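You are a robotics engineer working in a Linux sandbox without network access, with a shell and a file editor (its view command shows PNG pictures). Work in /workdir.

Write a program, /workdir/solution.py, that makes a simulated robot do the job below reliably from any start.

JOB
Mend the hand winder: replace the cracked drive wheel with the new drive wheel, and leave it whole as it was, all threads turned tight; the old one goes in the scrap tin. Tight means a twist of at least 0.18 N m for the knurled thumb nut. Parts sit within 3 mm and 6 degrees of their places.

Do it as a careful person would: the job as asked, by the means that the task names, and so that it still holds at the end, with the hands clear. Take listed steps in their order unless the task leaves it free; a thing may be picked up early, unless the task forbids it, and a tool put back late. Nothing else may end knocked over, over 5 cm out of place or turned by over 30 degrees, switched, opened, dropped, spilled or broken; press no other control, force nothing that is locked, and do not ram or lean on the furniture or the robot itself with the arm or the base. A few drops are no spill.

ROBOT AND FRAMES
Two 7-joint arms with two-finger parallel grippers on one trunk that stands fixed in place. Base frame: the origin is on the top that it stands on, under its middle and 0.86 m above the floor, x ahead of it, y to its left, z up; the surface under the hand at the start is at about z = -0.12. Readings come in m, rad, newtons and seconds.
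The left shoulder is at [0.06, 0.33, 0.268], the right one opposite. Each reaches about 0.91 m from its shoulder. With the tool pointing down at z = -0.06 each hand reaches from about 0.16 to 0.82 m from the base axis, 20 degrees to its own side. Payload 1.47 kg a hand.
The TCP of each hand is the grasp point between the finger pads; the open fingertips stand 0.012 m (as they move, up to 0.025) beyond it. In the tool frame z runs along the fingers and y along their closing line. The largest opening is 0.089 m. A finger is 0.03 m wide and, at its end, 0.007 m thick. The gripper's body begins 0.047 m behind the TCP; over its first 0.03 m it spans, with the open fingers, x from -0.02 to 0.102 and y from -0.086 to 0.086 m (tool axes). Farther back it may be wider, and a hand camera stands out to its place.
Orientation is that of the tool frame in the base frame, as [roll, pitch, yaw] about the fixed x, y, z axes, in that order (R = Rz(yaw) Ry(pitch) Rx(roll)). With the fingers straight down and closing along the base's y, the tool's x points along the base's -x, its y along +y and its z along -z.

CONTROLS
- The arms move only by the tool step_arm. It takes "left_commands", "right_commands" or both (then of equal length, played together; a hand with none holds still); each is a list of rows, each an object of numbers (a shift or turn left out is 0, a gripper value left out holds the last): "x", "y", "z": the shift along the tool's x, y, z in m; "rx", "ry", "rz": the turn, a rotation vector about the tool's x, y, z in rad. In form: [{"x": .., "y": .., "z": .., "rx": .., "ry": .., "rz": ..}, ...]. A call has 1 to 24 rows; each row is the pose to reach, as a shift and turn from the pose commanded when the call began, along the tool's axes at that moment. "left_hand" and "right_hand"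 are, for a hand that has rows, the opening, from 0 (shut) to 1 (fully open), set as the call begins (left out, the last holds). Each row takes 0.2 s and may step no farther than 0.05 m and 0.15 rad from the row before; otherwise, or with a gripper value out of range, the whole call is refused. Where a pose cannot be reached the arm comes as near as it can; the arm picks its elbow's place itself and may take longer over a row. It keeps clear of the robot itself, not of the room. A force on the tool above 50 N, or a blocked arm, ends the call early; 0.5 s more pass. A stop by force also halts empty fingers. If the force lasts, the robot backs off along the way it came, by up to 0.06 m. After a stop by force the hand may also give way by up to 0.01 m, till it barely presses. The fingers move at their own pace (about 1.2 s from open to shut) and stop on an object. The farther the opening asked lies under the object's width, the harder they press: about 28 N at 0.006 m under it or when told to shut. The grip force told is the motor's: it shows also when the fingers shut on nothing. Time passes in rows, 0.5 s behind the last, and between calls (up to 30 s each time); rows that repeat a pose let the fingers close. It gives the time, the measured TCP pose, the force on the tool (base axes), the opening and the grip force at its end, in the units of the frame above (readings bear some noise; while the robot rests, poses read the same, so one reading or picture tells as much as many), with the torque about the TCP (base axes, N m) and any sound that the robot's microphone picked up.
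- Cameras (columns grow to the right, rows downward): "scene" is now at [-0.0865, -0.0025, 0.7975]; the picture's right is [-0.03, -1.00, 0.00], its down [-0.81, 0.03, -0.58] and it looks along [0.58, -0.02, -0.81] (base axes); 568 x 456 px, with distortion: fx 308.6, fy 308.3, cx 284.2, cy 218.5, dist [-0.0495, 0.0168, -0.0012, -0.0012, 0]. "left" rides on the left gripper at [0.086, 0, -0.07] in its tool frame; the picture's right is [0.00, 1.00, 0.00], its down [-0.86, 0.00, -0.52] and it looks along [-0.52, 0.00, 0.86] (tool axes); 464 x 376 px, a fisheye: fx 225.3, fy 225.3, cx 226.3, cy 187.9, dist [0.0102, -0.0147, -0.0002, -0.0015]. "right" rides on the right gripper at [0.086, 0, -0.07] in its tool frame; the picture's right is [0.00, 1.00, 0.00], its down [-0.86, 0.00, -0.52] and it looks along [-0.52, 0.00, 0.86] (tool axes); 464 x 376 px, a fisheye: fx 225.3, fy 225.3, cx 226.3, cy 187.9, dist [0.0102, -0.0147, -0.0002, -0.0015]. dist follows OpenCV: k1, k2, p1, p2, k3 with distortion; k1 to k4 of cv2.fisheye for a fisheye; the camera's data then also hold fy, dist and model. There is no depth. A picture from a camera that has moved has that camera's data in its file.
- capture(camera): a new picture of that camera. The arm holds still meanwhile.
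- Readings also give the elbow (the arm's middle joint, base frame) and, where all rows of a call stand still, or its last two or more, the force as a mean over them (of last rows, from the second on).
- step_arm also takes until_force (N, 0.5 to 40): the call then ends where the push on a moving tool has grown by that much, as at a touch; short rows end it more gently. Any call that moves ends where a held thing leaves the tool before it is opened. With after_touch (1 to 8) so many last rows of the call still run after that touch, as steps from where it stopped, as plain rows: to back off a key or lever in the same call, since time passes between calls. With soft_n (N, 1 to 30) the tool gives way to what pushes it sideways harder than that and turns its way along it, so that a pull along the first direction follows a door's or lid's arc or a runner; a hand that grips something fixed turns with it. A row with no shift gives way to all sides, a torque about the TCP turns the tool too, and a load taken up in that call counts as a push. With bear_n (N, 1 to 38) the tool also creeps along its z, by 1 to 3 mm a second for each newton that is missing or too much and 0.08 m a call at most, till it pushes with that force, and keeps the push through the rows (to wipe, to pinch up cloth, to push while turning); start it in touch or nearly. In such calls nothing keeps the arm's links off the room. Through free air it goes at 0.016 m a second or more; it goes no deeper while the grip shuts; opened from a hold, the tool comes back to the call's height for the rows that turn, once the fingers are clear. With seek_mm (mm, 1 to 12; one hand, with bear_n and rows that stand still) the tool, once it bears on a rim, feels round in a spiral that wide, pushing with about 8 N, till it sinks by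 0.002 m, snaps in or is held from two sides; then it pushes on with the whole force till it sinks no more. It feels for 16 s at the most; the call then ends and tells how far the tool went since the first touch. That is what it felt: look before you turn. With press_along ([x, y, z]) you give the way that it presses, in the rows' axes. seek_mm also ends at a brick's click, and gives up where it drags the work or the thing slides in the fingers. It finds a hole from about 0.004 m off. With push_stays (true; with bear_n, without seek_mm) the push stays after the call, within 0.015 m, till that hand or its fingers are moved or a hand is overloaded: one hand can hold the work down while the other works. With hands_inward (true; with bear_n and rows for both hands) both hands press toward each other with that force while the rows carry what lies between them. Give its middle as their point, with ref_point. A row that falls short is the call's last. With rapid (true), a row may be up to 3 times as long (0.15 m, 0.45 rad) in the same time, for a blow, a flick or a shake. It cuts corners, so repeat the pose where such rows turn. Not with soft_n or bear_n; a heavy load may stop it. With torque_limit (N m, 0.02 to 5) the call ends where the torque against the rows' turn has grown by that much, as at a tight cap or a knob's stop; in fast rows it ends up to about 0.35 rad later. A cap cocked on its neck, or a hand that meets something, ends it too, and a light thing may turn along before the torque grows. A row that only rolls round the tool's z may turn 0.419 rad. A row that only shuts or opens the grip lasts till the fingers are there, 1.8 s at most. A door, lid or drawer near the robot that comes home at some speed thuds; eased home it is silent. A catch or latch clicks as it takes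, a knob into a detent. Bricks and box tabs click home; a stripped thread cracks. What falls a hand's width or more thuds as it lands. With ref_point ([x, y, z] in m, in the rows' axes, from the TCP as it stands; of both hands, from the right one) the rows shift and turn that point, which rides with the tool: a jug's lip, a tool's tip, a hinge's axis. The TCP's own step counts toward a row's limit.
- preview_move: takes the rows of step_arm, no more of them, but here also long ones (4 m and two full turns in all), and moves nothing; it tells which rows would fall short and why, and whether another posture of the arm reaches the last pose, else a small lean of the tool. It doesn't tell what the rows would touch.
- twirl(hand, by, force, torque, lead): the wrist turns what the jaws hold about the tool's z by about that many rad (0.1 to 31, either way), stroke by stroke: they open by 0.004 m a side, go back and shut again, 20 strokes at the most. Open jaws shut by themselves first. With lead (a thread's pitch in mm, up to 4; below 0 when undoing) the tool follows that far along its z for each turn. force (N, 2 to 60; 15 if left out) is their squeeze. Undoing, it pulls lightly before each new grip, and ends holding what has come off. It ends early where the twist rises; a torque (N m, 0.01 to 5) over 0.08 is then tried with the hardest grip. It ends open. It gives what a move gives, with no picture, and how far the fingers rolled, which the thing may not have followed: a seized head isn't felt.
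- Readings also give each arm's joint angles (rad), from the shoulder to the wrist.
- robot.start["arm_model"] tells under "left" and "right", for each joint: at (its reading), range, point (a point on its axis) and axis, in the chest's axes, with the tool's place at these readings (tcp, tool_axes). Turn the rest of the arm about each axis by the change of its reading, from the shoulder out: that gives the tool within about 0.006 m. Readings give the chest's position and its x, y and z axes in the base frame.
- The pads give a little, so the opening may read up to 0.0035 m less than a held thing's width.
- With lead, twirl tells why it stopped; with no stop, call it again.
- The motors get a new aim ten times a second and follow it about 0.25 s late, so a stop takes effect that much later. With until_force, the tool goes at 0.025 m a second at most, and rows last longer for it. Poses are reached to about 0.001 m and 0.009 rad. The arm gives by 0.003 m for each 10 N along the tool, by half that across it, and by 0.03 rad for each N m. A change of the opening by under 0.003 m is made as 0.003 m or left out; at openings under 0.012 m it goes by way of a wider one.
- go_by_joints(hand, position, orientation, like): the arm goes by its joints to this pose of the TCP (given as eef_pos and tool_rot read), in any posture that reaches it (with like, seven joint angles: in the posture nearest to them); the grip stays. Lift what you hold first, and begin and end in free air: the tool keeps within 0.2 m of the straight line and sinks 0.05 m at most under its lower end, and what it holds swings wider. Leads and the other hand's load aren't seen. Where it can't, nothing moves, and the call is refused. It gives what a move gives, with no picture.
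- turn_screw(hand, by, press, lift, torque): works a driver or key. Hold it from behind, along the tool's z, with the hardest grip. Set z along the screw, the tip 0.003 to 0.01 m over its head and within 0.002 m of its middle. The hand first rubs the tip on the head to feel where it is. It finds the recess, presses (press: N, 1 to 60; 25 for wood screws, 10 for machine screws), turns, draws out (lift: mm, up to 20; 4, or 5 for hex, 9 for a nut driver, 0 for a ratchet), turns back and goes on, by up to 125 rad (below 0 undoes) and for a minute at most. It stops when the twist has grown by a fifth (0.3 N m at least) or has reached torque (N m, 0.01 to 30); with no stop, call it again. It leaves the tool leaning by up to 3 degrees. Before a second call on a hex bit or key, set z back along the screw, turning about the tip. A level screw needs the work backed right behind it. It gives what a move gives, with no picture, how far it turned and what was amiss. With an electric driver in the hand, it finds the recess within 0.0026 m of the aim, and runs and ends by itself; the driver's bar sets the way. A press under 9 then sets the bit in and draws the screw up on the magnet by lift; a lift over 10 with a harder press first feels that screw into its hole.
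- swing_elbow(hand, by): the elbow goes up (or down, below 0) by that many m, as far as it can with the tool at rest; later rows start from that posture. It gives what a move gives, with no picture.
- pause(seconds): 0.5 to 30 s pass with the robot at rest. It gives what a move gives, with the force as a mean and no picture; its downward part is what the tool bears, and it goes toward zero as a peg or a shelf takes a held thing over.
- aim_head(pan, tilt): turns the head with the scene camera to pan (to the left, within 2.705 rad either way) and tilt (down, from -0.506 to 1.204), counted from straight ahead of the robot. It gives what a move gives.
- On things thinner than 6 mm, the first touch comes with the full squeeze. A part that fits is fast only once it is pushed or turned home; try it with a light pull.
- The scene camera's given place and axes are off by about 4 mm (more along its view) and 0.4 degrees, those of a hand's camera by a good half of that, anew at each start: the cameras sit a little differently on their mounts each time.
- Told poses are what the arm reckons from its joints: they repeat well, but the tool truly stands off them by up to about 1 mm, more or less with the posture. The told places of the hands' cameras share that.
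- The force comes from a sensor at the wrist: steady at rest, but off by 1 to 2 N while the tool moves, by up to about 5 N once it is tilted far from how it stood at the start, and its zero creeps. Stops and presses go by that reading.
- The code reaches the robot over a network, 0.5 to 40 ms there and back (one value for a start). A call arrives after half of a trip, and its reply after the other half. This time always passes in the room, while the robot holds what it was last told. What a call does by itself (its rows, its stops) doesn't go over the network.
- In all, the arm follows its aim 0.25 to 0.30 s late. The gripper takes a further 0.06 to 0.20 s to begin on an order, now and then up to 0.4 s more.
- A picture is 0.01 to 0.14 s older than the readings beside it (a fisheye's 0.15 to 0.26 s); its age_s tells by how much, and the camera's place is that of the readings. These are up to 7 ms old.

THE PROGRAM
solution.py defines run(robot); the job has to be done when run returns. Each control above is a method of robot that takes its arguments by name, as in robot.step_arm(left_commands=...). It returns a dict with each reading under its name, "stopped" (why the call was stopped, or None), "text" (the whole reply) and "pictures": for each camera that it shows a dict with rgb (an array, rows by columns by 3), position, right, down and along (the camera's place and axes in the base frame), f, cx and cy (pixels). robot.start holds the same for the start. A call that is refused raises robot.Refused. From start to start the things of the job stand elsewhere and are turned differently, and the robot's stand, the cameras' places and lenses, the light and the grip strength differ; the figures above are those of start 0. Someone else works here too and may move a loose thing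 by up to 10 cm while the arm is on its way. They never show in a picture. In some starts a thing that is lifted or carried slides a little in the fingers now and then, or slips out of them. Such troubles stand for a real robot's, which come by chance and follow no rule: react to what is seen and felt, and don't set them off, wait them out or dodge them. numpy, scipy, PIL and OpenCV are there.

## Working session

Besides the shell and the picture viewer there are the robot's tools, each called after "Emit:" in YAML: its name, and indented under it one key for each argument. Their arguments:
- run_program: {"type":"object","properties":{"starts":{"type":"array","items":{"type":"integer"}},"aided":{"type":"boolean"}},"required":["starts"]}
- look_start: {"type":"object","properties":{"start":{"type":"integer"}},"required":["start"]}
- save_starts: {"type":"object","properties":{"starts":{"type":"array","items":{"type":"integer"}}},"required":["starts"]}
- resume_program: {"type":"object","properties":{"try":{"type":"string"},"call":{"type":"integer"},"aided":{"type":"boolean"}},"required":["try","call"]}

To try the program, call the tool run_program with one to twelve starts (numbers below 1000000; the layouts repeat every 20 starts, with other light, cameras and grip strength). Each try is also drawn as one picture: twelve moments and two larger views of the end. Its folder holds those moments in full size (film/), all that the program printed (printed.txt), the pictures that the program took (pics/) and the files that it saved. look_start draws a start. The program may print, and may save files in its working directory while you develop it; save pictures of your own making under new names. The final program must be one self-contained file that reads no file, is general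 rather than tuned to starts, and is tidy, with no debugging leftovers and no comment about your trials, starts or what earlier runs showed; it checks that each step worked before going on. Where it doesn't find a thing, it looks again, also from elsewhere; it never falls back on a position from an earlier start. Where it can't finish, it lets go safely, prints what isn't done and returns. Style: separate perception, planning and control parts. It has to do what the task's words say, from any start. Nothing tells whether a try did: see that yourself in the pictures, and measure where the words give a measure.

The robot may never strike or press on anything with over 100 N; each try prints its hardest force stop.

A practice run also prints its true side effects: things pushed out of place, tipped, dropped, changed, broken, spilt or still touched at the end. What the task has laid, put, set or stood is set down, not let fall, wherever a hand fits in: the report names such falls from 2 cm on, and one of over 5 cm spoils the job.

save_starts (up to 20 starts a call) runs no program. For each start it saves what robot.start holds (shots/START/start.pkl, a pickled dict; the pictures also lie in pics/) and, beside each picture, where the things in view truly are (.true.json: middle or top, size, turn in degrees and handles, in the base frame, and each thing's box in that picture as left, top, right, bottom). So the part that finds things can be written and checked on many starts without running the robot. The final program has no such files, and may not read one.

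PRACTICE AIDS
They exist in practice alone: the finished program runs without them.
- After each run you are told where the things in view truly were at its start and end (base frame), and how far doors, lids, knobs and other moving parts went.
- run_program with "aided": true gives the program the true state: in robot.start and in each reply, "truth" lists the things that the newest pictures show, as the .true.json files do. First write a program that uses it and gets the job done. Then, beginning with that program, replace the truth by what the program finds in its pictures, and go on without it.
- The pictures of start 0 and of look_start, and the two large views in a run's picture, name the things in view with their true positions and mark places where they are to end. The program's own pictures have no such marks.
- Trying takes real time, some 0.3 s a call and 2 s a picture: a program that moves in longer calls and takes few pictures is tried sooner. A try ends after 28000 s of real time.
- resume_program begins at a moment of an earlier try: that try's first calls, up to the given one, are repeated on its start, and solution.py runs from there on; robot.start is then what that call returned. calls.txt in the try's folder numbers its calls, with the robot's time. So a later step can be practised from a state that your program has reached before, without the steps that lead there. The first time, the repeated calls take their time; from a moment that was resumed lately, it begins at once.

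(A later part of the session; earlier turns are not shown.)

View /workdir/v/m_scene0.png

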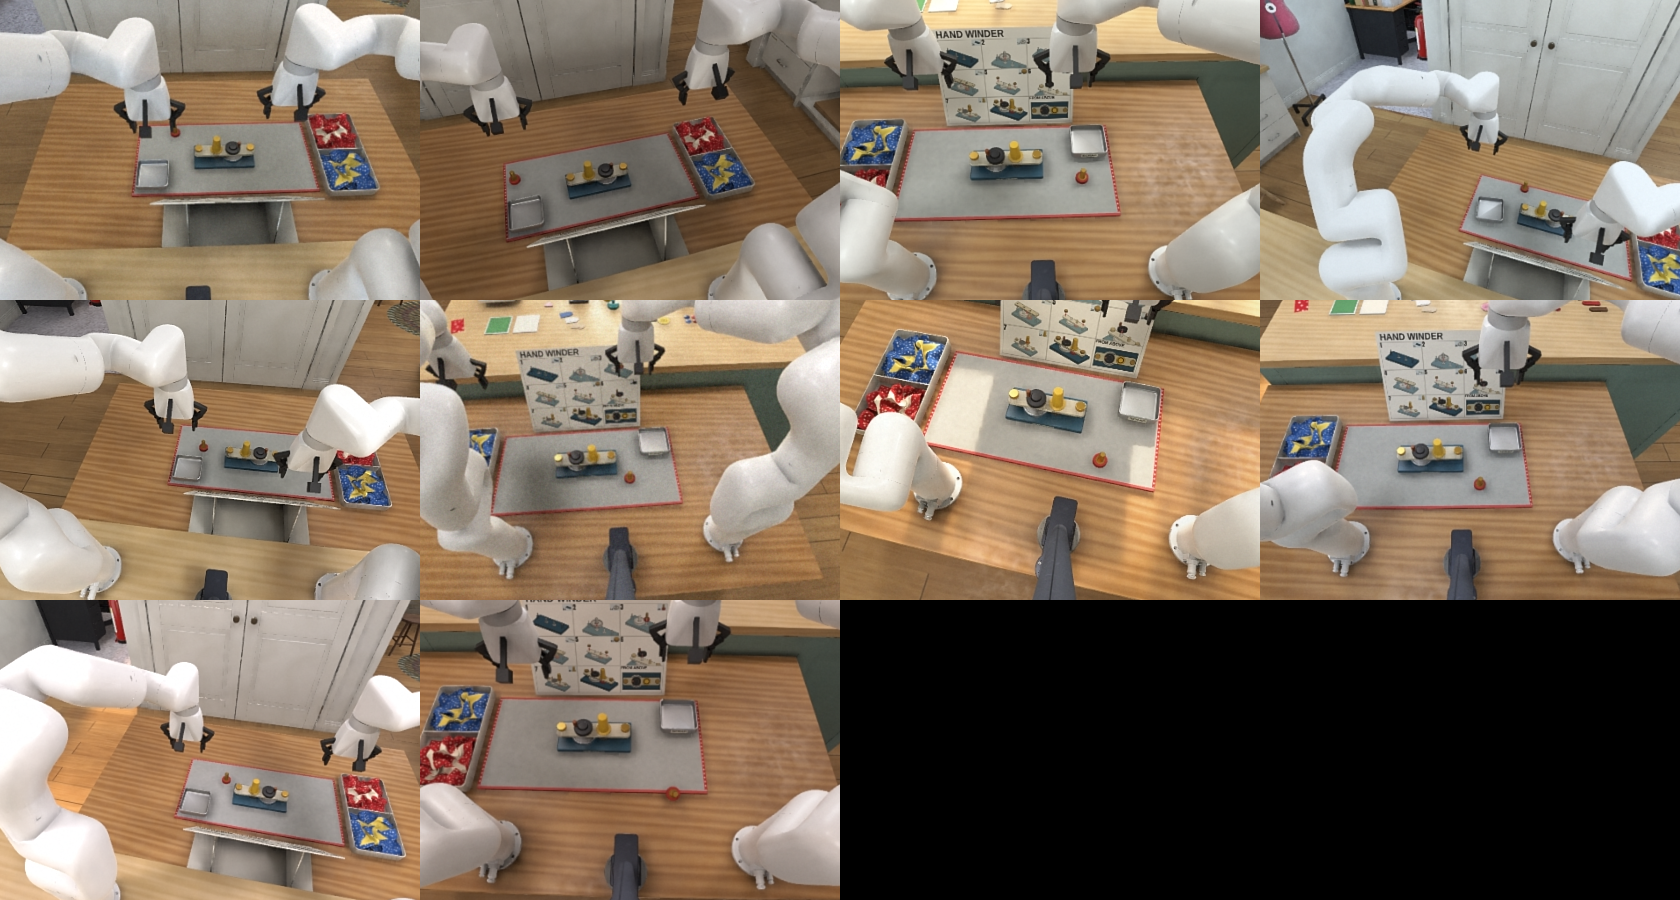

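```bash
cd /workdir; cat > summ.py <<'E'
import json,pickle
for i in range(20):
    s=pickle.load(open(f'shots/{i}/start.pkl','rb'))
    seen={}
    for c in ['scene','left','right']:
        d=json.load(open(f'shots/{i}/pics/000_{c}.true.json'))
        for t in d['things']:
            if 'centre' in t and 'size' in t: seen[t['name']]=t
    f=lambda n:(seen[n]['centre'],seen[n]['yaw'],seen[n]['tilt']) if n in seen else None
    print(i,'base',f('winder base'),'new',f('drive wheel'),'tin',f('scrap tin'),'leaf',f('hand winder leaflet'), [k for k in seen if k not in('winder base','drive wheel','scrap tin','hand winder leaflet','bridge plate','hand crank','knurled thumb nut','large flywheel','mending board','winding core','cracked drive wheel','napkin tray')])
    print('     L',s['left_eef_pos'],'R',s['right_eef_pos'], s['pictures']['left']['f'], s['pictures']['left']['cx'], s['pictures']['left']['rgb'].shape, s['pictures']['scene']['f'],s['pictures']['scene']['rgb'].shape)
E
python3 summ.py
```

```text
0 base ([0.568, -0.1, -0.083], 90.0, 0) new ([0.687, 0.078, -0.086], -123.0, 0) tin ([0.493, 0.15, -0.098], 90.0, 0) leaf ([0.308, -0.1, 0.013], 90.0, 0) []
     L [0.4501, 0.107, 0.1999] R [0.4839, -0.2431, 0.2063] 225.3 226.3 (376, 464, 3) 308.6 (456, 568, 3)
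1 base ([0.568, -0.1, -0.083], 90.0, 0) new ([0.645, 0.18, -0.086], 126.0, 0) tin ([0.493, 0.15, -0.098], 90.0, 0) leaf ([0.308, -0.1, 0.013], 90.0, 0) []
     L [0.5988, 0.1334, 0.1873] R [0.5316, -0.3954, 0.2378] 225.3 226.3 (376, 464, 3) 320.8 (456, 568, 3)
2 base ([0.382, 0.1, 0.037], -90.0, 0) new ([0.33, -0.121, 0.034], -56.0, 0) tin ([0.457, -0.15, 0.022], -90.0, 0) leaf ([0.642, 0.1, 0.133], -90.0, 0) []
     L [0.4867, 0.2757, 0.2556] R [0.4562, -0.076, 0.279] 225.3 226.3 (376, 464, 3) 300.2 (456, 568, 3)
3 base ([0.568, -0.1, -0.083], 90.0, 0) new ([0.707, 0.007, -0.086], -58.0, 0) tin ([0.543, 0.125, -0.098], 10.0, 0) leaf ([0.302, -0.069, 0.013], 91.0, 0) []
     L [0.6096, 0.1905, 0.1738] R [0.3491, -0.1773, 0.1534] 225.3 226.3 (376, 464, 3) 261.2 (456, 568, 3)
4 base ([0.568, -0.1, -0.083], 90.0, 0) new ([0.609, 0.101, -0.086], -12.0, 0) tin ([0.493, 0.15, -0.098], 90.0, 0) leaf ([0.308, -0.1, 0.013], 90.0, 0) []
     L [0.4369, 0.1528, 0.2197] R [0.3347, -0.2031, 0.1749] 225.3 226.3 (376, 464, 3) 269.2 (456, 568, 3)
5 base ([0.332, 0.1, 0.037], -90.0, 0) new ([0.264, -0.049, 0.034], -179.0, 0) tin ([0.407, -0.15, 0.022], -90.0, 0) leaf ([0.592, 0.1, 0.133], -90.0, 0) []
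     L [0.5045, 0.435, 0.2556] R [0.5089, -0.0788, 0.2713] 225.3 226.3 (376, 464, 3) 247.9 (456, 568, 3)
6 base ([0.332, 0.1, 0.037], -90.0, 0) new ([0.214, -0.068, 0.034], -103.0, 0) tin ([0.407, -0.15, 0.022], -90.0, 0) leaf ([0.595, 0.074, 0.133], -89.0, 0) []
     L [0.3846, 0.2576, 0.3352] R [0.4599, -0.0496, 0.2743] 225.3 226.3 (376, 464, 3) 313.8 (456, 568, 3)
7 base ([0.332, 0.1, 0.037], -90.0, 0) new ([0.237, -0.058, 0.034], -144.0, 0) tin ([0.407, -0.15, 0.022], -90.0, 0) leaf ([0.598, 0.055, 0.133], -89.0, 0) []
     L [0.2824, 0.6627, 0.2544] R [0.3808, -0.092, 0.3297] 225.3 226.3 (376, 464, 3) 260.2 (456, 568, 3)
8 base ([0.568, -0.1, -0.083], 90.0, 0) new ([0.634, 0.046, -0.086], 175.0, 0) tin ([0.493, 0.15, -0.098], 90.0, 0) leaf ([0.3, -0.085, 0.013], 90.0, 0) []
     L [0.53, 0.1792, 0.176] R [0.5337, -0.3086, 0.1966] 225.3 226.3 (376, 464, 3) 268.2 (456, 568, 3)
9 base ([0.382, 0.1, 0.037], -90.0, 0) new ([0.2, -0.123, 0.031], -33.0, 24) tin ([0.457, -0.15, 0.022], -90.0, 0) leaf ([0.646, 0.098, 0.133], -89.0, 0) []
     L [0.3976, 0.2375, 0.2723] R [0.4456, -0.1249, 0.2826] 225.3 226.3 (376, 464, 3) 305.1 (456, 568, 3)
10 base ([0.332, 0.1, 0.037], -90.0, 0) new ([0.239, 0.047, 0.034], 31.0, 0) tin ([0.407, -0.15, 0.022], -90.0, 0) leaf ([0.592, 0.1, 0.133], -90.0, 0) []
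     L [0.3537, 0.2988, 0.3315] R [0.3899, -0.0355, 0.2959] 225.3 226.3 (376, 464, 3) 272.1 (456, 568, 3)
11 base ([0.568, -0.1, -0.083], 90.0, 0) new ([0.669, 0.028, -0.086], 54.0, 0) tin ([0.493, 0.15, -0.098], 90.0, 0) leaf ([0.304, -0.095, 0.013], 90.0, 0) []
     L [0.4533, 0.0934, 0.2291] R [0.3194, -0.2258, 0.1561] 225.3 226.3 (376, 464, 3) 301.8 (456, 568, 3)
12 base ([0.568, -0.1, -0.083], 90.0, 0) new ([0.597, 0.083, -0.086], 168.0, 0) tin ([0.493, 0.15, -0.098], 90.0, 0) leaf ([0.308, -0.1, 0.013], 90.0, 0) []
     L [0.4508, 0.105, 0.2228] R [0.5067, -0.3386, 0.1666] 225.3 226.3 (376, 464, 3) 240.1 (456, 568, 3)
13 base ([0.332, 0.1, 0.037], -90.0, 0) new ([0.15, -0.128, 0.031], -160.0, 25) tin ([0.407, -0.15, 0.022], -90.0, 0) leaf ([0.592, 0.1, 0.133], -90.0, 0) []
     L [0.5102, 0.3971, 0.2842] R [0.5189, -0.0487, 0.3408] 225.3 226.3 (376, 464, 3) 301.5 (456, 568, 3)
14 base ([0.568, -0.1, -0.083], 90.0, 0) new ([0.724, 0.064, -0.086], -61.0, 0) tin ([0.552, 0.126, -0.098], 151.0, 0) leaf ([0.308, -0.1, 0.013], 90.0, 0) []
     L [0.5536, 0.1089, 0.1734] R [0.4583, -0.2506, 0.2231] 225.3 226.3 (376, 464, 3) 241.4 (456, 568, 3)
15 base ([0.568, -0.1, -0.083], 90.0, 0) new ([0.672, -0.012, -0.086], -108.0, 0) tin ([0.493, 0.15, -0.098], 90.0, 0) leaf ([0.305, -0.09, 0.013], 90.0, 0) []
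     L [0.5883, 0.1759, 0.1381] R [0.5403, -0.3162, 0.2221] 225.3 226.3 (376, 464, 3) 308.2 (456, 568, 3)
16 base ([0.568, -0.1, -0.083], 90.0, 0) new ([0.601, 0.133, -0.086], 72.0, 0) tin ([0.493, 0.15, -0.098], 90.0, 0) leaf ([0.302, -0.047, 0.013], 91.0, 0) []
     L [0.5133, 0.1844, 0.1431] R [0.5409, -0.3749, 0.2191] 225.3 226.3 (376, 464, 3) 249.7 (456, 568, 3)
17 base ([0.332, 0.1, 0.037], -90.0, 0) new ([0.188, -0.128, 0.034], 99.0, 0) tin ([0.407, -0.15, 0.022], -90.0, 0) leaf ([0.592, 0.1, 0.133], -90.0, 0) []
     L [0.3898, 0.249, 0.2829] R [0.3904, -0.0298, 0.2802] 225.3 226.3 (376, 464, 3) 251.7 (456, 568, 3)
18 base ([0.332, 0.1, 0.037], -90.0, 0) new ([0.237, 0.006, 0.034], -153.0, 0) tin ([0.407, -0.15, 0.022], -90.0, 0) leaf ([0.597, 0.134, 0.133], -89.0, 0) []
     L [0.3767, 0.2685, 0.3454] R [0.4486, -0.1135, 0.2766] 225.3 226.3 (376, 464, 3) 305.7 (456, 568, 3)
19 base ([0.568, -0.1, -0.083], 90.0, 0) new ([0.723, 0.162, -0.086], 32.0, 0) tin ([0.493, 0.15, -0.098], 90.0, 0) leaf ([0.3, -0.093, 0.013], 90.0, 0) []
     L [0.4479, 0.1171, 0.2166] R [0.5375, -0.3026, 0.2028] 225.3 226.3 (376, 464, 3) 298.5 (456, 568, 3)
```

View /workdir/v/m_scene1.png

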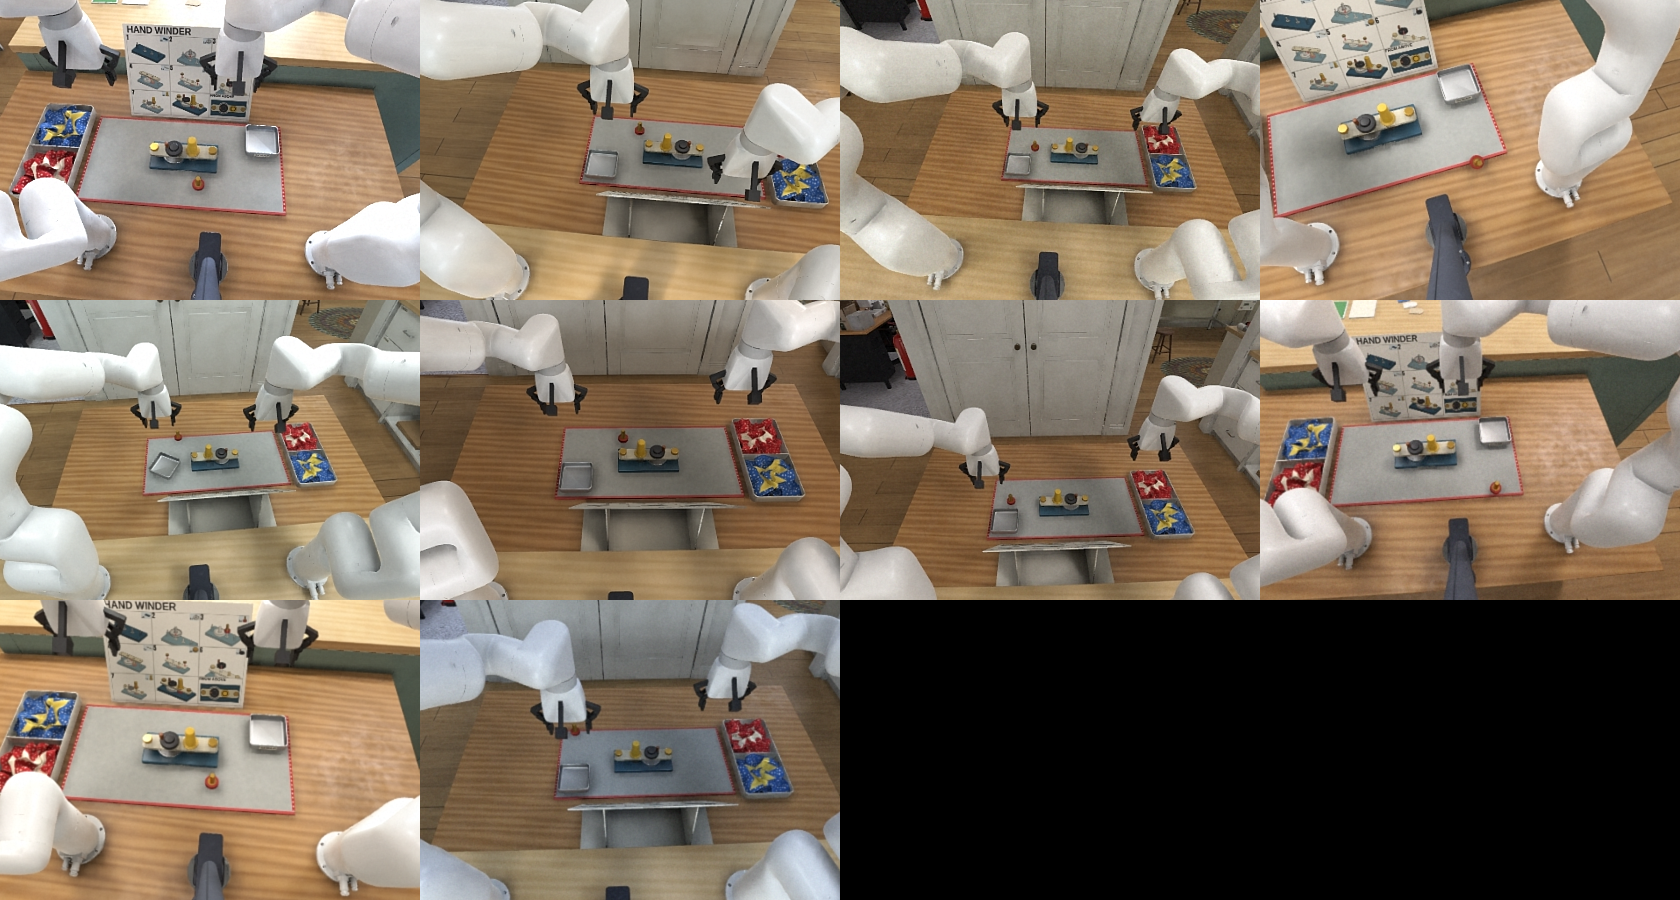

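```bash
cd /workdir; cat > explib.py <<'E'
import numpy as np, pickle
from scipy.spatial.transform import Rotation as Rot
def Rz(a): return Rot.from_euler('z',a).as_matrix()
def Ry(a): return Rot.from_euler('y',a).as_matrix()
def Rx(a): return Rot.from_euler('x',a).as_matrix()
DOWN=np.diag([-1.,1,-1])
class Arm:
    def __init__(s,robot,hand,st):
        s.r=robot;s.h=hand;s.st=st
    def upd(s,r):
        s.st['last']=r; return r
    @property
    def p(s): return np.array(s.st['last'][s.h+'_eef_pos'])
    @property
    def R(s): return Rot.from_euler('xyz',s.st['last'][s.h+'_tool_rot']).as_matrix()
    def go(s,p,R=None,step=0.04,rstep=0.12,grip=None,**kw):
        p=np.array(p,float)
        for it in range(10):
            R0=s.R;p0=s.p
            if R is None: R=R0
            d=R0.T@(p-p0); rv=Rot.from_matrix(R0.T@R).as_rotvec()
            n=max(1,int(np.ceil(max(np.linalg.norm(d)/step,np.linalg.norm(rv)/rstep))))
            rows=[dict(zip(['x','y','z','rx','ry','rz'],map(float,np.r_[d,rv]*k/n))) for k in range(1,min(n,24)+1)]
            a={s.h+'_commands':rows}
            if grip is not None: a[s.h+'_hand']=grip
            r=s.upd(s.r.step_arm(**a,**kw))
            if n<=24 or r['stopped']: break
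        if r['stopped']: print('stopped',r['stopped'])
        return r
    def grip(s,gap,**kw):
        return s.upd(s.r.step_arm(**{s.h+'_commands':[{}],s.h+'_hand':float(min(1,gap/0.0888))},**kw))
    def cap(s,name=None,cam=None):
        r=s.upd(s.r.capture(camera=cam or s.h))
        if name: pickle.dump(r,open(name+'.pkl','wb'))
        return r
def brief(r,h):
    return f"t={r['time']} p={r[h+'_eef_pos']} rot={r[h+'_tool_rot']} F={r[h+'_contact_force']} T={r[h+'_wrist_torque']} gap={r[h+'_finger_gap']} gf={r[h+'_grip_force']} stop={r['stopped']}"
E
cat > exp1.py <<'E'
def run(robot):
    st={'last':robot.start}
    L=Arm(robot,'left',st);Rr=Arm(robot,'right',st)
    print(robot.start.keys())
    Rr.go([0.35,-0.35,0.28],DOWN)
    # leaflet
    for k,(y,z) in enumerate([(0.1,0.17),(0.2,0.2),(0.0,0.2),(0.2,0.12),(0.0,0.14)]):
        r=L.go([0.46,y,z+0.05],Ry(-0.75)@DOWN)
        L.cap(f'leaf{k}')
    print(r['text'], r.keys(), r['pictures'].keys())
    L.go([0.40,0.1,0.22],DOWN)
    L.go([0.382,0.1,0.15],DOWN); L.cap('w0')
    L.go([0.40,0.1,0.15],Ry(0.5)@DOWN); L.cap('w1')
    L.go([0.36,0.1,0.16],DOWN)
    L.go([0.33,0.1,0.13],Ry(-0.5)@DOWN); L.cap('w2')
    L.go([0.32,0.1,0.06],Ry(-0.7)@DOWN); L.cap('w3')
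    L.go([0.30,0.1,0.2],DOWN)
    L.go([0.30,0.25,0.25],DOWN)
    Rr.go([0.33,-0.121,0.15],DOWN); Rr.cap('n0')
    Rr.go([0.33,-0.121,0.08],DOWN); Rr.cap('n1')
    Rr.go([0.315,-0.121,0.06],Ry(-0.7)@DOWN); Rr.cap('n2')
    Rr.go([0.30,-0.121,0.15],DOWN)
    Rr.go([0.385,-0.121,0.1],Ry(0.5)@DOWN); Rr.cap('n3')
    Rr.go([0.35,-0.2,0.25],DOWN)
E
cat explib.py exp1.py > solution.py
```

```text
(no output)
```

Emit:
run_program:
  starts: [2]
  aided: true

```text
start 2: the program crashed; ended at 6 s after 3 calls; force stops 0; side effects: none; picture: runs/002_start2/film.png
truly, at the start (base frame, m): large flywheel middle [0.382, 0.129, 0.05], turned -90.0 degrees; drive wheel middle [0.33, -0.121, 0.034], turned -56.0 degrees; bridge plate middle [0.382, 0.1, 0.052], turned -90.0 degrees; winding core middle [0.382, 0.072, 0.089], turned -90.0 degrees; knurled thumb nut middle [0.382, 0.19, 0.064], turned -90.0 degrees; knurled thumb nut middle [0.382, 0.01, 0.064], turned -90.0 degrees; hand crank middle [0.382, 0.129, 0.077], turned -90.0 degrees; scrap tin top [0.457, -0.15, 0.012], turned -90.0 degrees; scrap tin middle [0.457, -0.15, 0.022], turned -90.0 degrees; hand winder leaflet middle [0.642, 0.1, 0.133], turned -90.0 degrees; winder base middle [0.382, 0.1, 0.037], turned -90.0 degrees; mending board middle [0.372, 0.1, 0.004], turned -90.0 degrees; blue napkin middle [0.464, 0.525, 0.02], its own corners [[0.387, 0.591, 0.004], [0.379, 0.444, 0.006], [0.542, 0.441, 0.004], [0.545, 0.609, 0.022]], 41% lying open; napkin tray middle [0.377, 0.525, 0.02], turned -90.0 degrees; red napkin middle [0.287, 0.522, 0.022], its own corners [[0.207, 0.609, 0.004], [0.227, 0.441, 0.021], [0.373, 0.445, 0.006], [0.367, 0.602, 0.004]], 40% lying open
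truly, at the end (base frame, m): large flywheel middle [0.382, 0.129, 0.05], turned -90.0 degrees; drive wheel middle [0.33, -0.121, 0.034], turned -56.0 degrees; bridge plate middle [0.382, 0.1, 0.052], turned -90.0 degrees; winding core middle [0.382, 0.072, 0.089], turned -90.0 degrees; knurled thumb nut middle [0.382, 0.19, 0.064], turned -90.0 degrees; knurled thumb nut middle [0.382, 0.01, 0.064], turned -90.0 degrees; hand crank middle [0.382, 0.129, 0.077], turned -90.0 degrees; scrap tin top [0.457, -0.15, 0.012], turned -90.0 degrees; winder base middle [0.382, 0.1, 0.037], turned -90.0 degrees; hand winder leaflet middle [0.642, 0.1, 0.133], turned -90.0 degrees; mending board middle [0.372, 0.1, 0.004], turned -90.0 degrees; scrap tin middle [0.457, -0.15, 0.022], turned -90.0 degrees
dict_keys(['stopped', 'text', 'time', 'left_eef_pos', 'left_tool_rot', 'left_contact_force', 'left_wrist_torque', 'left_finger_gap', 'left_grip_force', 'left_joint angles', 'left_elbow', 'right_eef_pos', 'right_tool_rot', 'right_contact_force', 'right_wrist_torque', 'right_finger_gap', 'right_grip_force', 'right_joint angles', 'right_elbow', 'chest position', 'chest axes', 'head pan, tilt', 'truth', 'pictures', 'arm_model'])
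Traceback (most recent call last):
  File "solution.py", line 45, in run
    r=L.go([0.46,y,z+0.05],Ry(-0.75)@DOWN)
  File "solution.py", line 19, in go
    R0=s.R;p0=s.p
       ^^^
  File "solution.py", line 15, in R
    def R(s): return Rot.from_euler('xyz',s.st['last'][s.h+'_tool_rot']).as_matrix()
                                          ~~~~~~~~~~~~^^^^^^^^^^^^^^^^^
KeyError: 'left_tool_rot'
```

```bash
cd /workdir; python3 -c "
import pickle
r=pickle.load(open('runs/002_start2/leaf0.pkl','rb')); print(r.keys(), r['text'])"; ls -R runs/002_start2; cat runs/002_start2/calls.txt; sed -i "s/s.st\['last'\]=r; return r/s.st['last']={**s.st['last'],**r}; return s.st['last']/" explib.py; cat explib.py exp1.py > solution.py
```

```text
dict_keys(['stopped', 'text', 'taken', 'truth', 'pictures']) taken
runs/002_start2:
calls.txt
film
film.png
leaf0.pkl
pics
printed.txt
solution.py

runs/002_start2/film:
00_0s.png
01_0s.png
02_0s.png
03_6s.png
04_6s.png
05_6s.png
06_6s.png
07_6s.png
08_6s.png
09_6s.png
10_6s.png
11_6s.png

runs/002_start2/pics:
000_left.json
000_left.png
000_right.json
000_right.png
000_scene.json
000_scene.png
004_left.json
004_left.png
1 2.9 s step_arm
2 5.6 s step_arm
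3 5.7 s capture
```

Emit:
run_program:
  starts: [2]
  aided: true

```text
start 2: the program ran to its end; ended at 39 s after 33 calls; force stops 0; side effects: none; picture: runs/003_start2/film.png
truly, at the start (base frame, m): large flywheel middle [0.382, 0.129, 0.05], turned -90.0 degrees; drive wheel middle [0.33, -0.121, 0.034], turned -56.0 degrees; bridge plate middle [0.382, 0.1, 0.052], turned -90.0 degrees; winding core middle [0.382, 0.072, 0.089], turned -90.0 degrees; knurled thumb nut middle [0.382, 0.19, 0.064], turned -90.0 degrees; knurled thumb nut middle [0.382, 0.01, 0.064], turned -90.0 degrees; hand crank middle [0.382, 0.129, 0.077], turned -90.0 degrees; scrap tin top [0.457, -0.15, 0.012], turned -90.0 degrees; scrap tin middle [0.457, -0.15, 0.022], turned -90.0 degrees; hand winder leaflet middle [0.642, 0.1, 0.133], turned -90.0 degrees; winder base middle [0.382, 0.1, 0.037], turned -90.0 degrees; mending board middle [0.372, 0.1, 0.004], turned -90.0 degrees; blue napkin middle [0.464, 0.525, 0.02], its own corners [[0.387, 0.591, 0.004], [0.379, 0.444, 0.006], [0.542, 0.441, 0.004], [0.545, 0.609, 0.022]], 41% lying open; napkin tray middle [0.377, 0.525, 0.02], turned -90.0 degrees; red napkin middle [0.287, 0.522, 0.022], its own corners [[0.207, 0.609, 0.004], [0.227, 0.441, 0.021], [0.373, 0.445, 0.006], [0.367, 0.602, 0.004]], 40% lying open
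truly, at the end (base frame, m): large flywheel middle [0.382, 0.129, 0.05], turned -90.0 degrees; drive wheel middle [0.33, -0.121, 0.034], turned -56.0 degrees; bridge plate middle [0.382, 0.1, 0.052], turned -90.0 degrees; winding core middle [0.382, 0.072, 0.089], turned -90.0 degrees; knurled thumb nut middle [0.382, 0.19, 0.064], turned -90.0 degrees; knurled thumb nut middle [0.382, 0.01, 0.064], turned -90.0 degrees; hand crank middle [0.382, 0.129, 0.077], turned -90.0 degrees; cracked drive wheel middle [0.382, 0.072, 0.052], turned -90.0 degrees; scrap tin top [0.457, -0.15, 0.012], turned -90.0 degrees; scrap tin middle [0.457, -0.15, 0.022], turned -90.0 degrees; winder base middle [0.382, 0.1, 0.037], turned -90.0 degrees; mending board middle [0.372, 0.1, 0.004], turned -90.0 degrees; red napkin middle [0.287, 0.522, 0.022], its own corners [[0.207, 0.609, 0.004], [0.227, 0.441, 0.021], [0.373, 0.445, 0.006], [0.367, 0.602, 0.004]], 40% lying open; napkin tray middle [0.377, 0.525, 0.02], turned -90.0 degrees; blue napkin middle [0.464, 0.525, 0.02], its own corners [[0.387, 0.591, 0.004], [0.379, 0.444, 0.006], [0.542, 0.441, 0.004], [0.545, 0.609, 0.022]], 41% lying open; hand winder leaflet middle [0.642, 0.1, 0.133], turned -90.0 degrees
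dict_keys(['stopped', 'text', 'time', 'left_eef_pos', 'left_tool_rot', 'left_contact_force', 'left_wrist_torque', 'left_finger_gap', 'left_grip_force', 'left_joint angles', 'left_elbow', 'right_eef_pos', 'right_tool_rot', 'right_contact_force', 'right_wrist_torque', 'right_finger_gap', 'right_grip_force', 'right_joint angles', 'right_elbow', 'chest position', 'chest axes', 'head pan, tilt', 'truth', 'pictures', 'arm_model'])
time: 15.0
left_eef_pos: [0.4597, 0.0012, 0.1905]
left_tool_rot: [3.14, 0.752, 3.14]
left_contact_force: [0.5, 0.1, 0.3]
left_wrist_torque: [0.01, 0.09, -0.01]
left_finger_gap: 0.0888
left_grip_force: 0.0
left_joint angles: [-1.504, 0.012, 2.316, 2.34, -1.19, 0.572, -1.365]
left_elbow: [0.0958, 0.2961, 0.5609]
right_eef_pos: [0.3505, -0.3497, 0.2807]
right_tool_rot: [3.141, 0.0, -3.141]
right_contact_force: [-0.1, 0.0, -0.2]
right_wrist_torque: [0.0, -0.02, 0.0]
right_finger_gap: 0.0888
right_grip_force: 0.2
right_joint angles: [0.368, -0.696, -0.332, 2.454, -0.215, 1.361, -2.986]
right_elbow: [-0.0739, -0.4, 0.525]
left joints allow a turn about the tool's z of: [1.571, -4.363]
chest position: [-0.0001, 0.0, 0.268]
chest axes: [[1.0, 0.0, 0.0], [0.0, 1.0, 0.0], [0.0, 0.0, 1.0]]
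head pan, tilt: [-0.023, 1.009] dict_keys(['stopped', 'text', 'time', 'left_eef_pos', 'left_tool_rot', 'left_contact_force', 'left_wrist_torque', 'left_finger_gap', 'left_grip_force', 'left_joint angles', 'left_elbow', 'right_eef_pos', 'right_tool_rot', 'right_contact_force', 'right_wrist_torque', 'right_finger_gap', 'right_grip_force', 'right_joint angles', 'right_elbow', 'chest position', 'chest axes', 'head pan, tilt', 'truth', 'pictures', 'arm_model', "right joints allow a turn about the tool's z of", "left joints allow a turn about the tool's z of", 'taken']) dict_keys([])
```

```bash
cd /workdir; cat > mont.py <<'E'
import sys,pickle,numpy as np,cv2,glob
def load(p):
    if p.endswith('.pkl'):
        r=pickle.load(open(p,'rb')); return list(r['pictures'].values())[0]['rgb'][...,::-1]
    return cv2.imread(p)
def mont(out,files,cols,scale,crop=None):
    ims=[]
    for f in files:
        im=load(f)
        if crop: im=im[crop[1]:crop[3],crop[0]:crop[2]]
        im=cv2.resize(im,None,fx=scale,fy=scale,interpolation=cv2.INTER_CUBIC if scale>1 else cv2.INTER_AREA)
        cv2.putText(im,f.split('/')[-1][:-4],(4,14),0,0.5,(0,255,0),1); ims.append(im)
    h=max(i.shape[0] for i in ims);w=max(i.shape[1] for i in ims)
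    ims=[cv2.copyMakeBorder(i,0,h-i.shape[0],0,w-i.shape[1],0) for i in ims]
    while len(ims)%cols: ims.append(np.zeros_like(ims[0]))
    cv2.imwrite(out,np.vstack([np.hstack(ims[i:i+cols]) for i in range(0,len(ims),cols)]))
if __name__=='__main__':
    a=sys.argv
    crop=None if a[4]=='-' else list(map(int,a[4].split(',')))
    mont(a[1],a[5:],int(a[2]),float(a[3]),crop)
E
R=runs/003_start2; python3 mont.py v/a.png 2 2 30,0,430,300 $R/leaf[1-4].pkl; python3 mont.py v/b.png 2 2 30,20,430,300 $R/w?.pkl; python3 mont.py v/c.png 2 2.5 100,50,360,270 $R/n?.pkl
```

```text
(no output)
```

View /workdir/v/a.png

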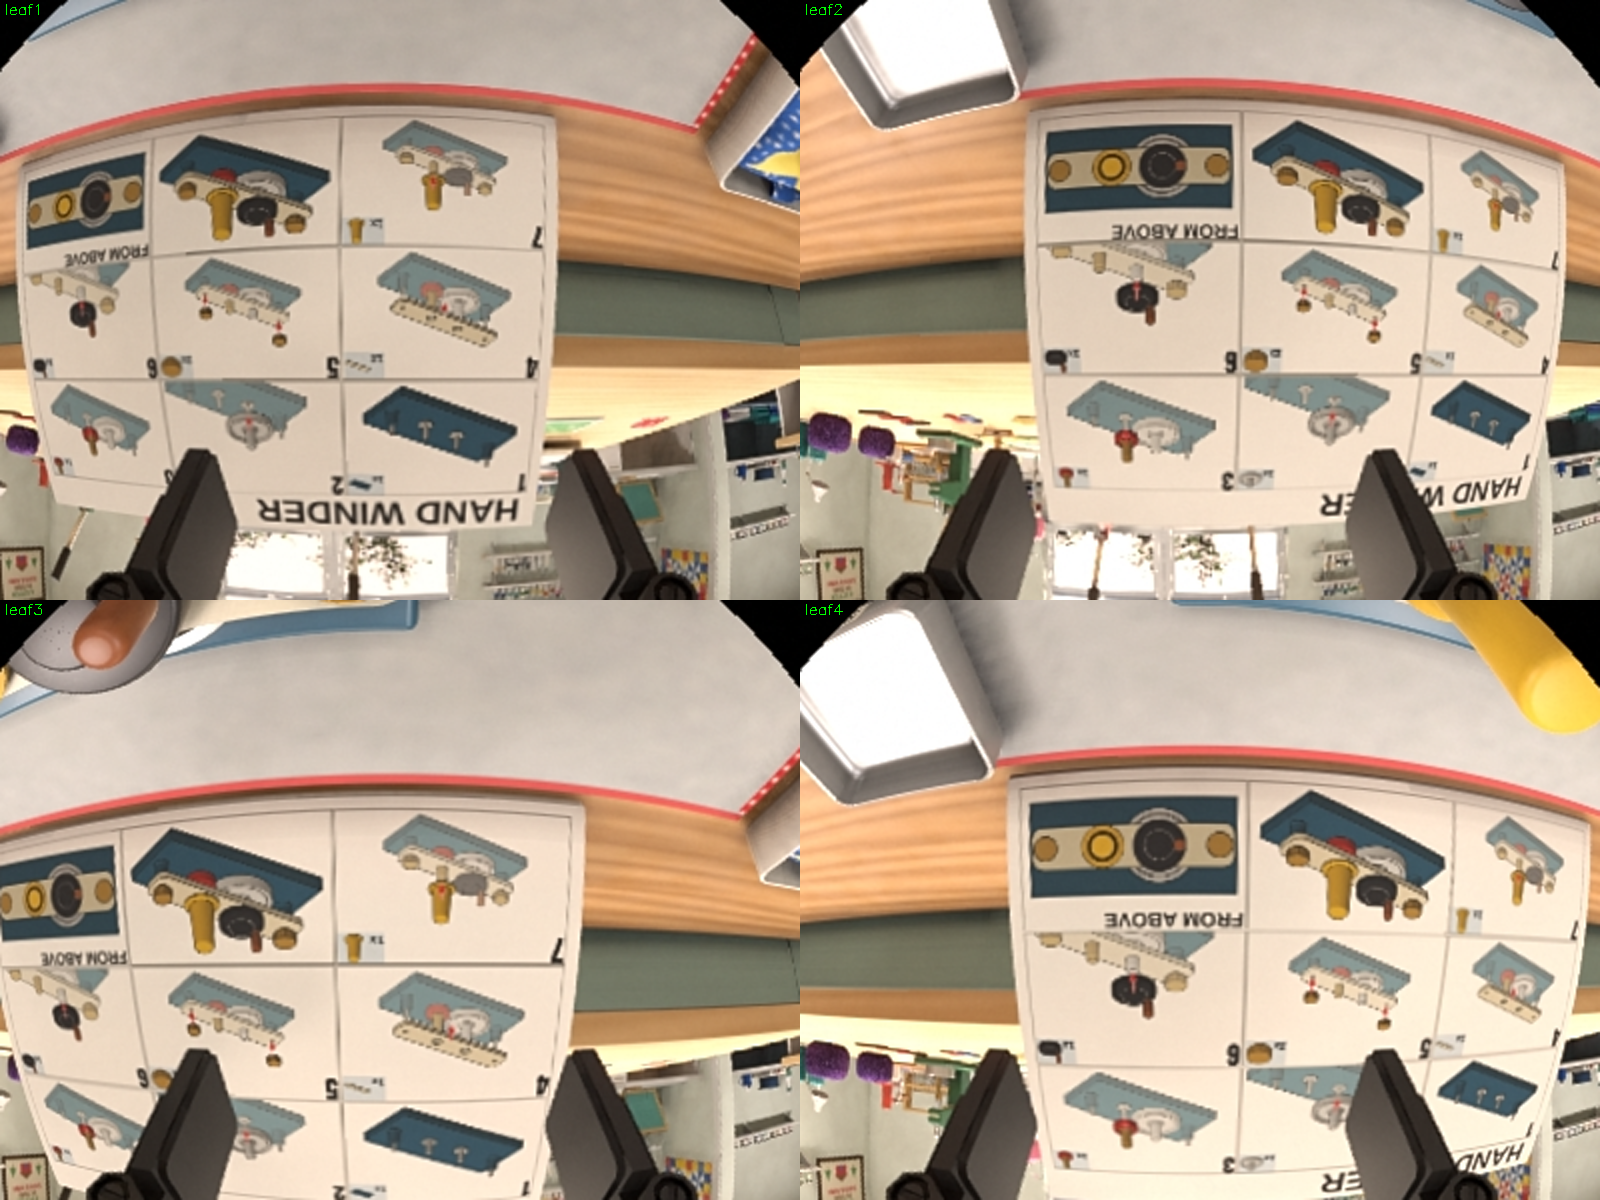

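View /workdir/v/b.png

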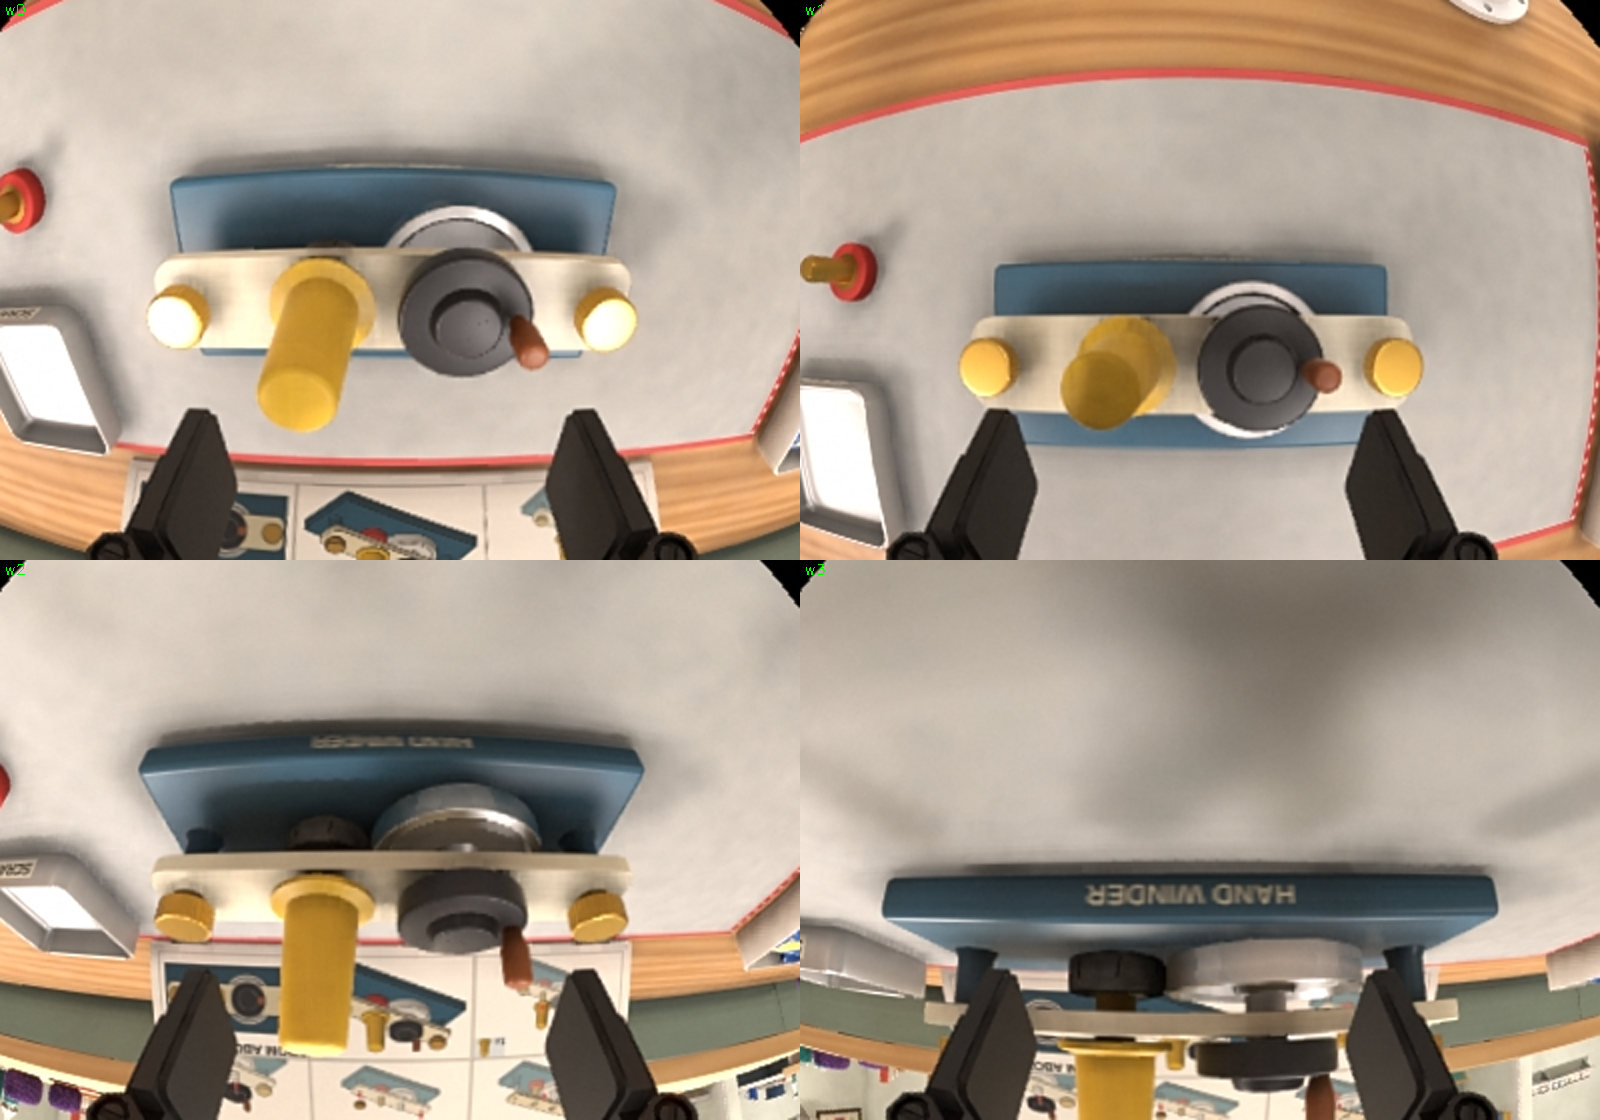

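View /workdir/v/c.png

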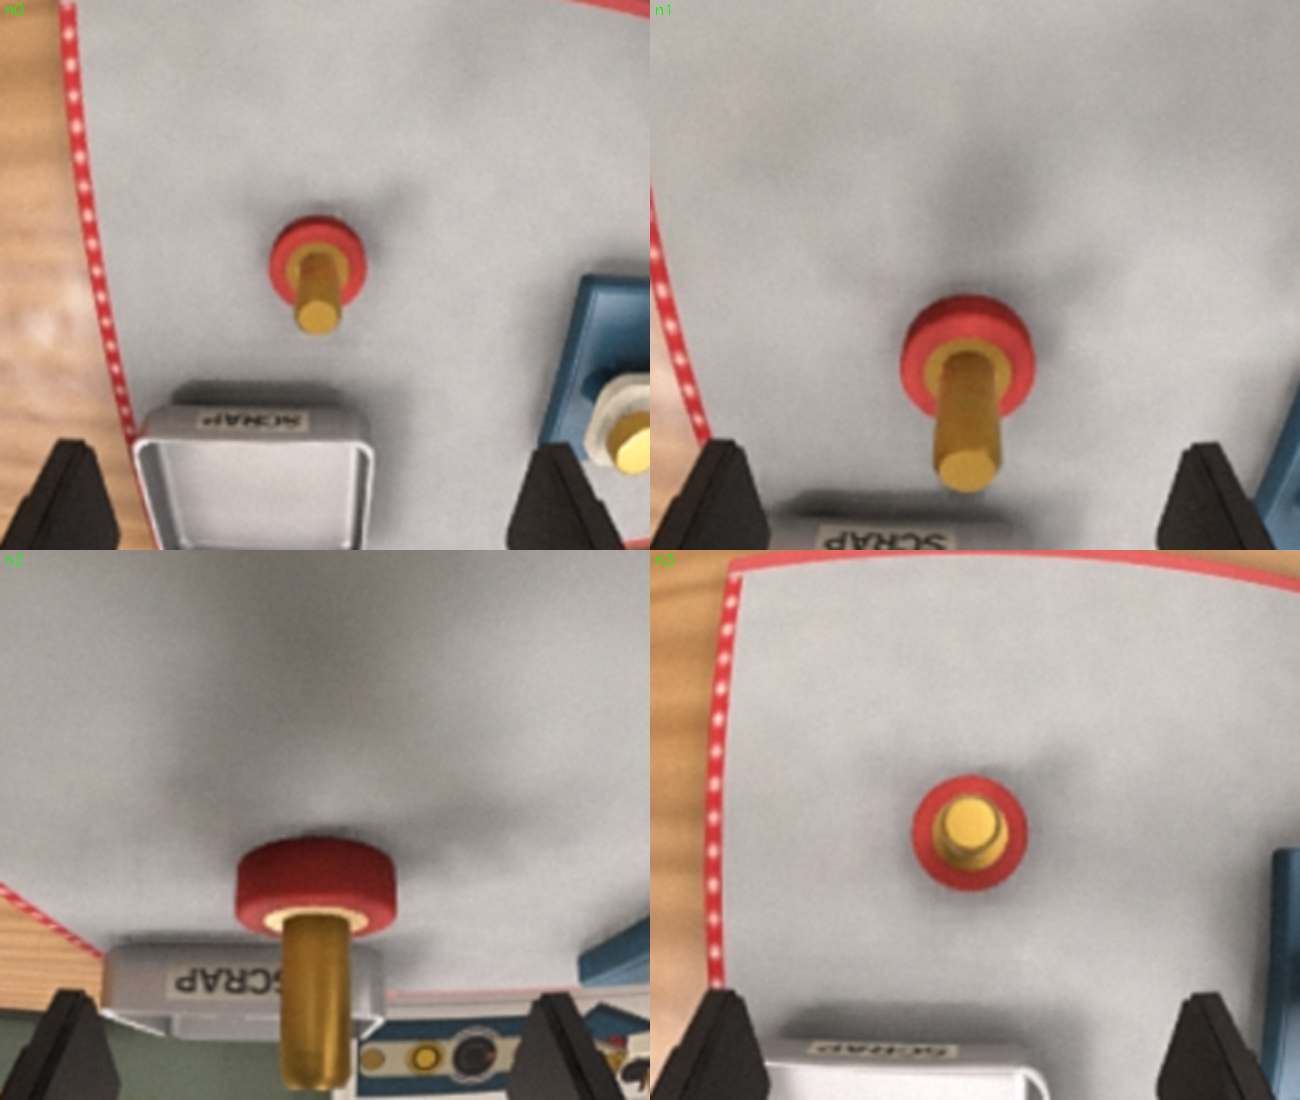

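```bash
cd /workdir; cat >> explib.py <<'E'
def tr(r,*names):
    for t in r.get('truth',[]):
        if any(n in t['name'] for n in names) and 'centre' in t: print('     ',t['name'],t['centre'],t['yaw'],t['tilt'])
E
cat > exp2.py <<'E'
def run(robot):
    st={'last':robot.start}
    L=Arm(robot,'left',st);Rr=Arm(robot,'right',st)
    Rr.go([0.30,-0.40,0.28],DOWN)
    R=Rz(np.pi/2)@DOWN
    L.go([0.382,0.072,0.20],R,grip=0.6); L.cap('c0')
    L.go([0.382,0.072,0.11],R); L.cap('c1')
    r=L.grip(0.0); print(brief(r,'left')); L.cap('c2')
    for z in [0.111,0.112,0.114,0.116,0.119,0.123,0.128,0.135,0.145]:
        r=L.go([0.382,0.072,z],R); print(brief(r,'left'))
    r=L.cap('c3'); tr(r,'core','base','cracked')
    print(r['text'])
E
cat explib.py exp2.py > solution.py
```

```text
(no output)
```

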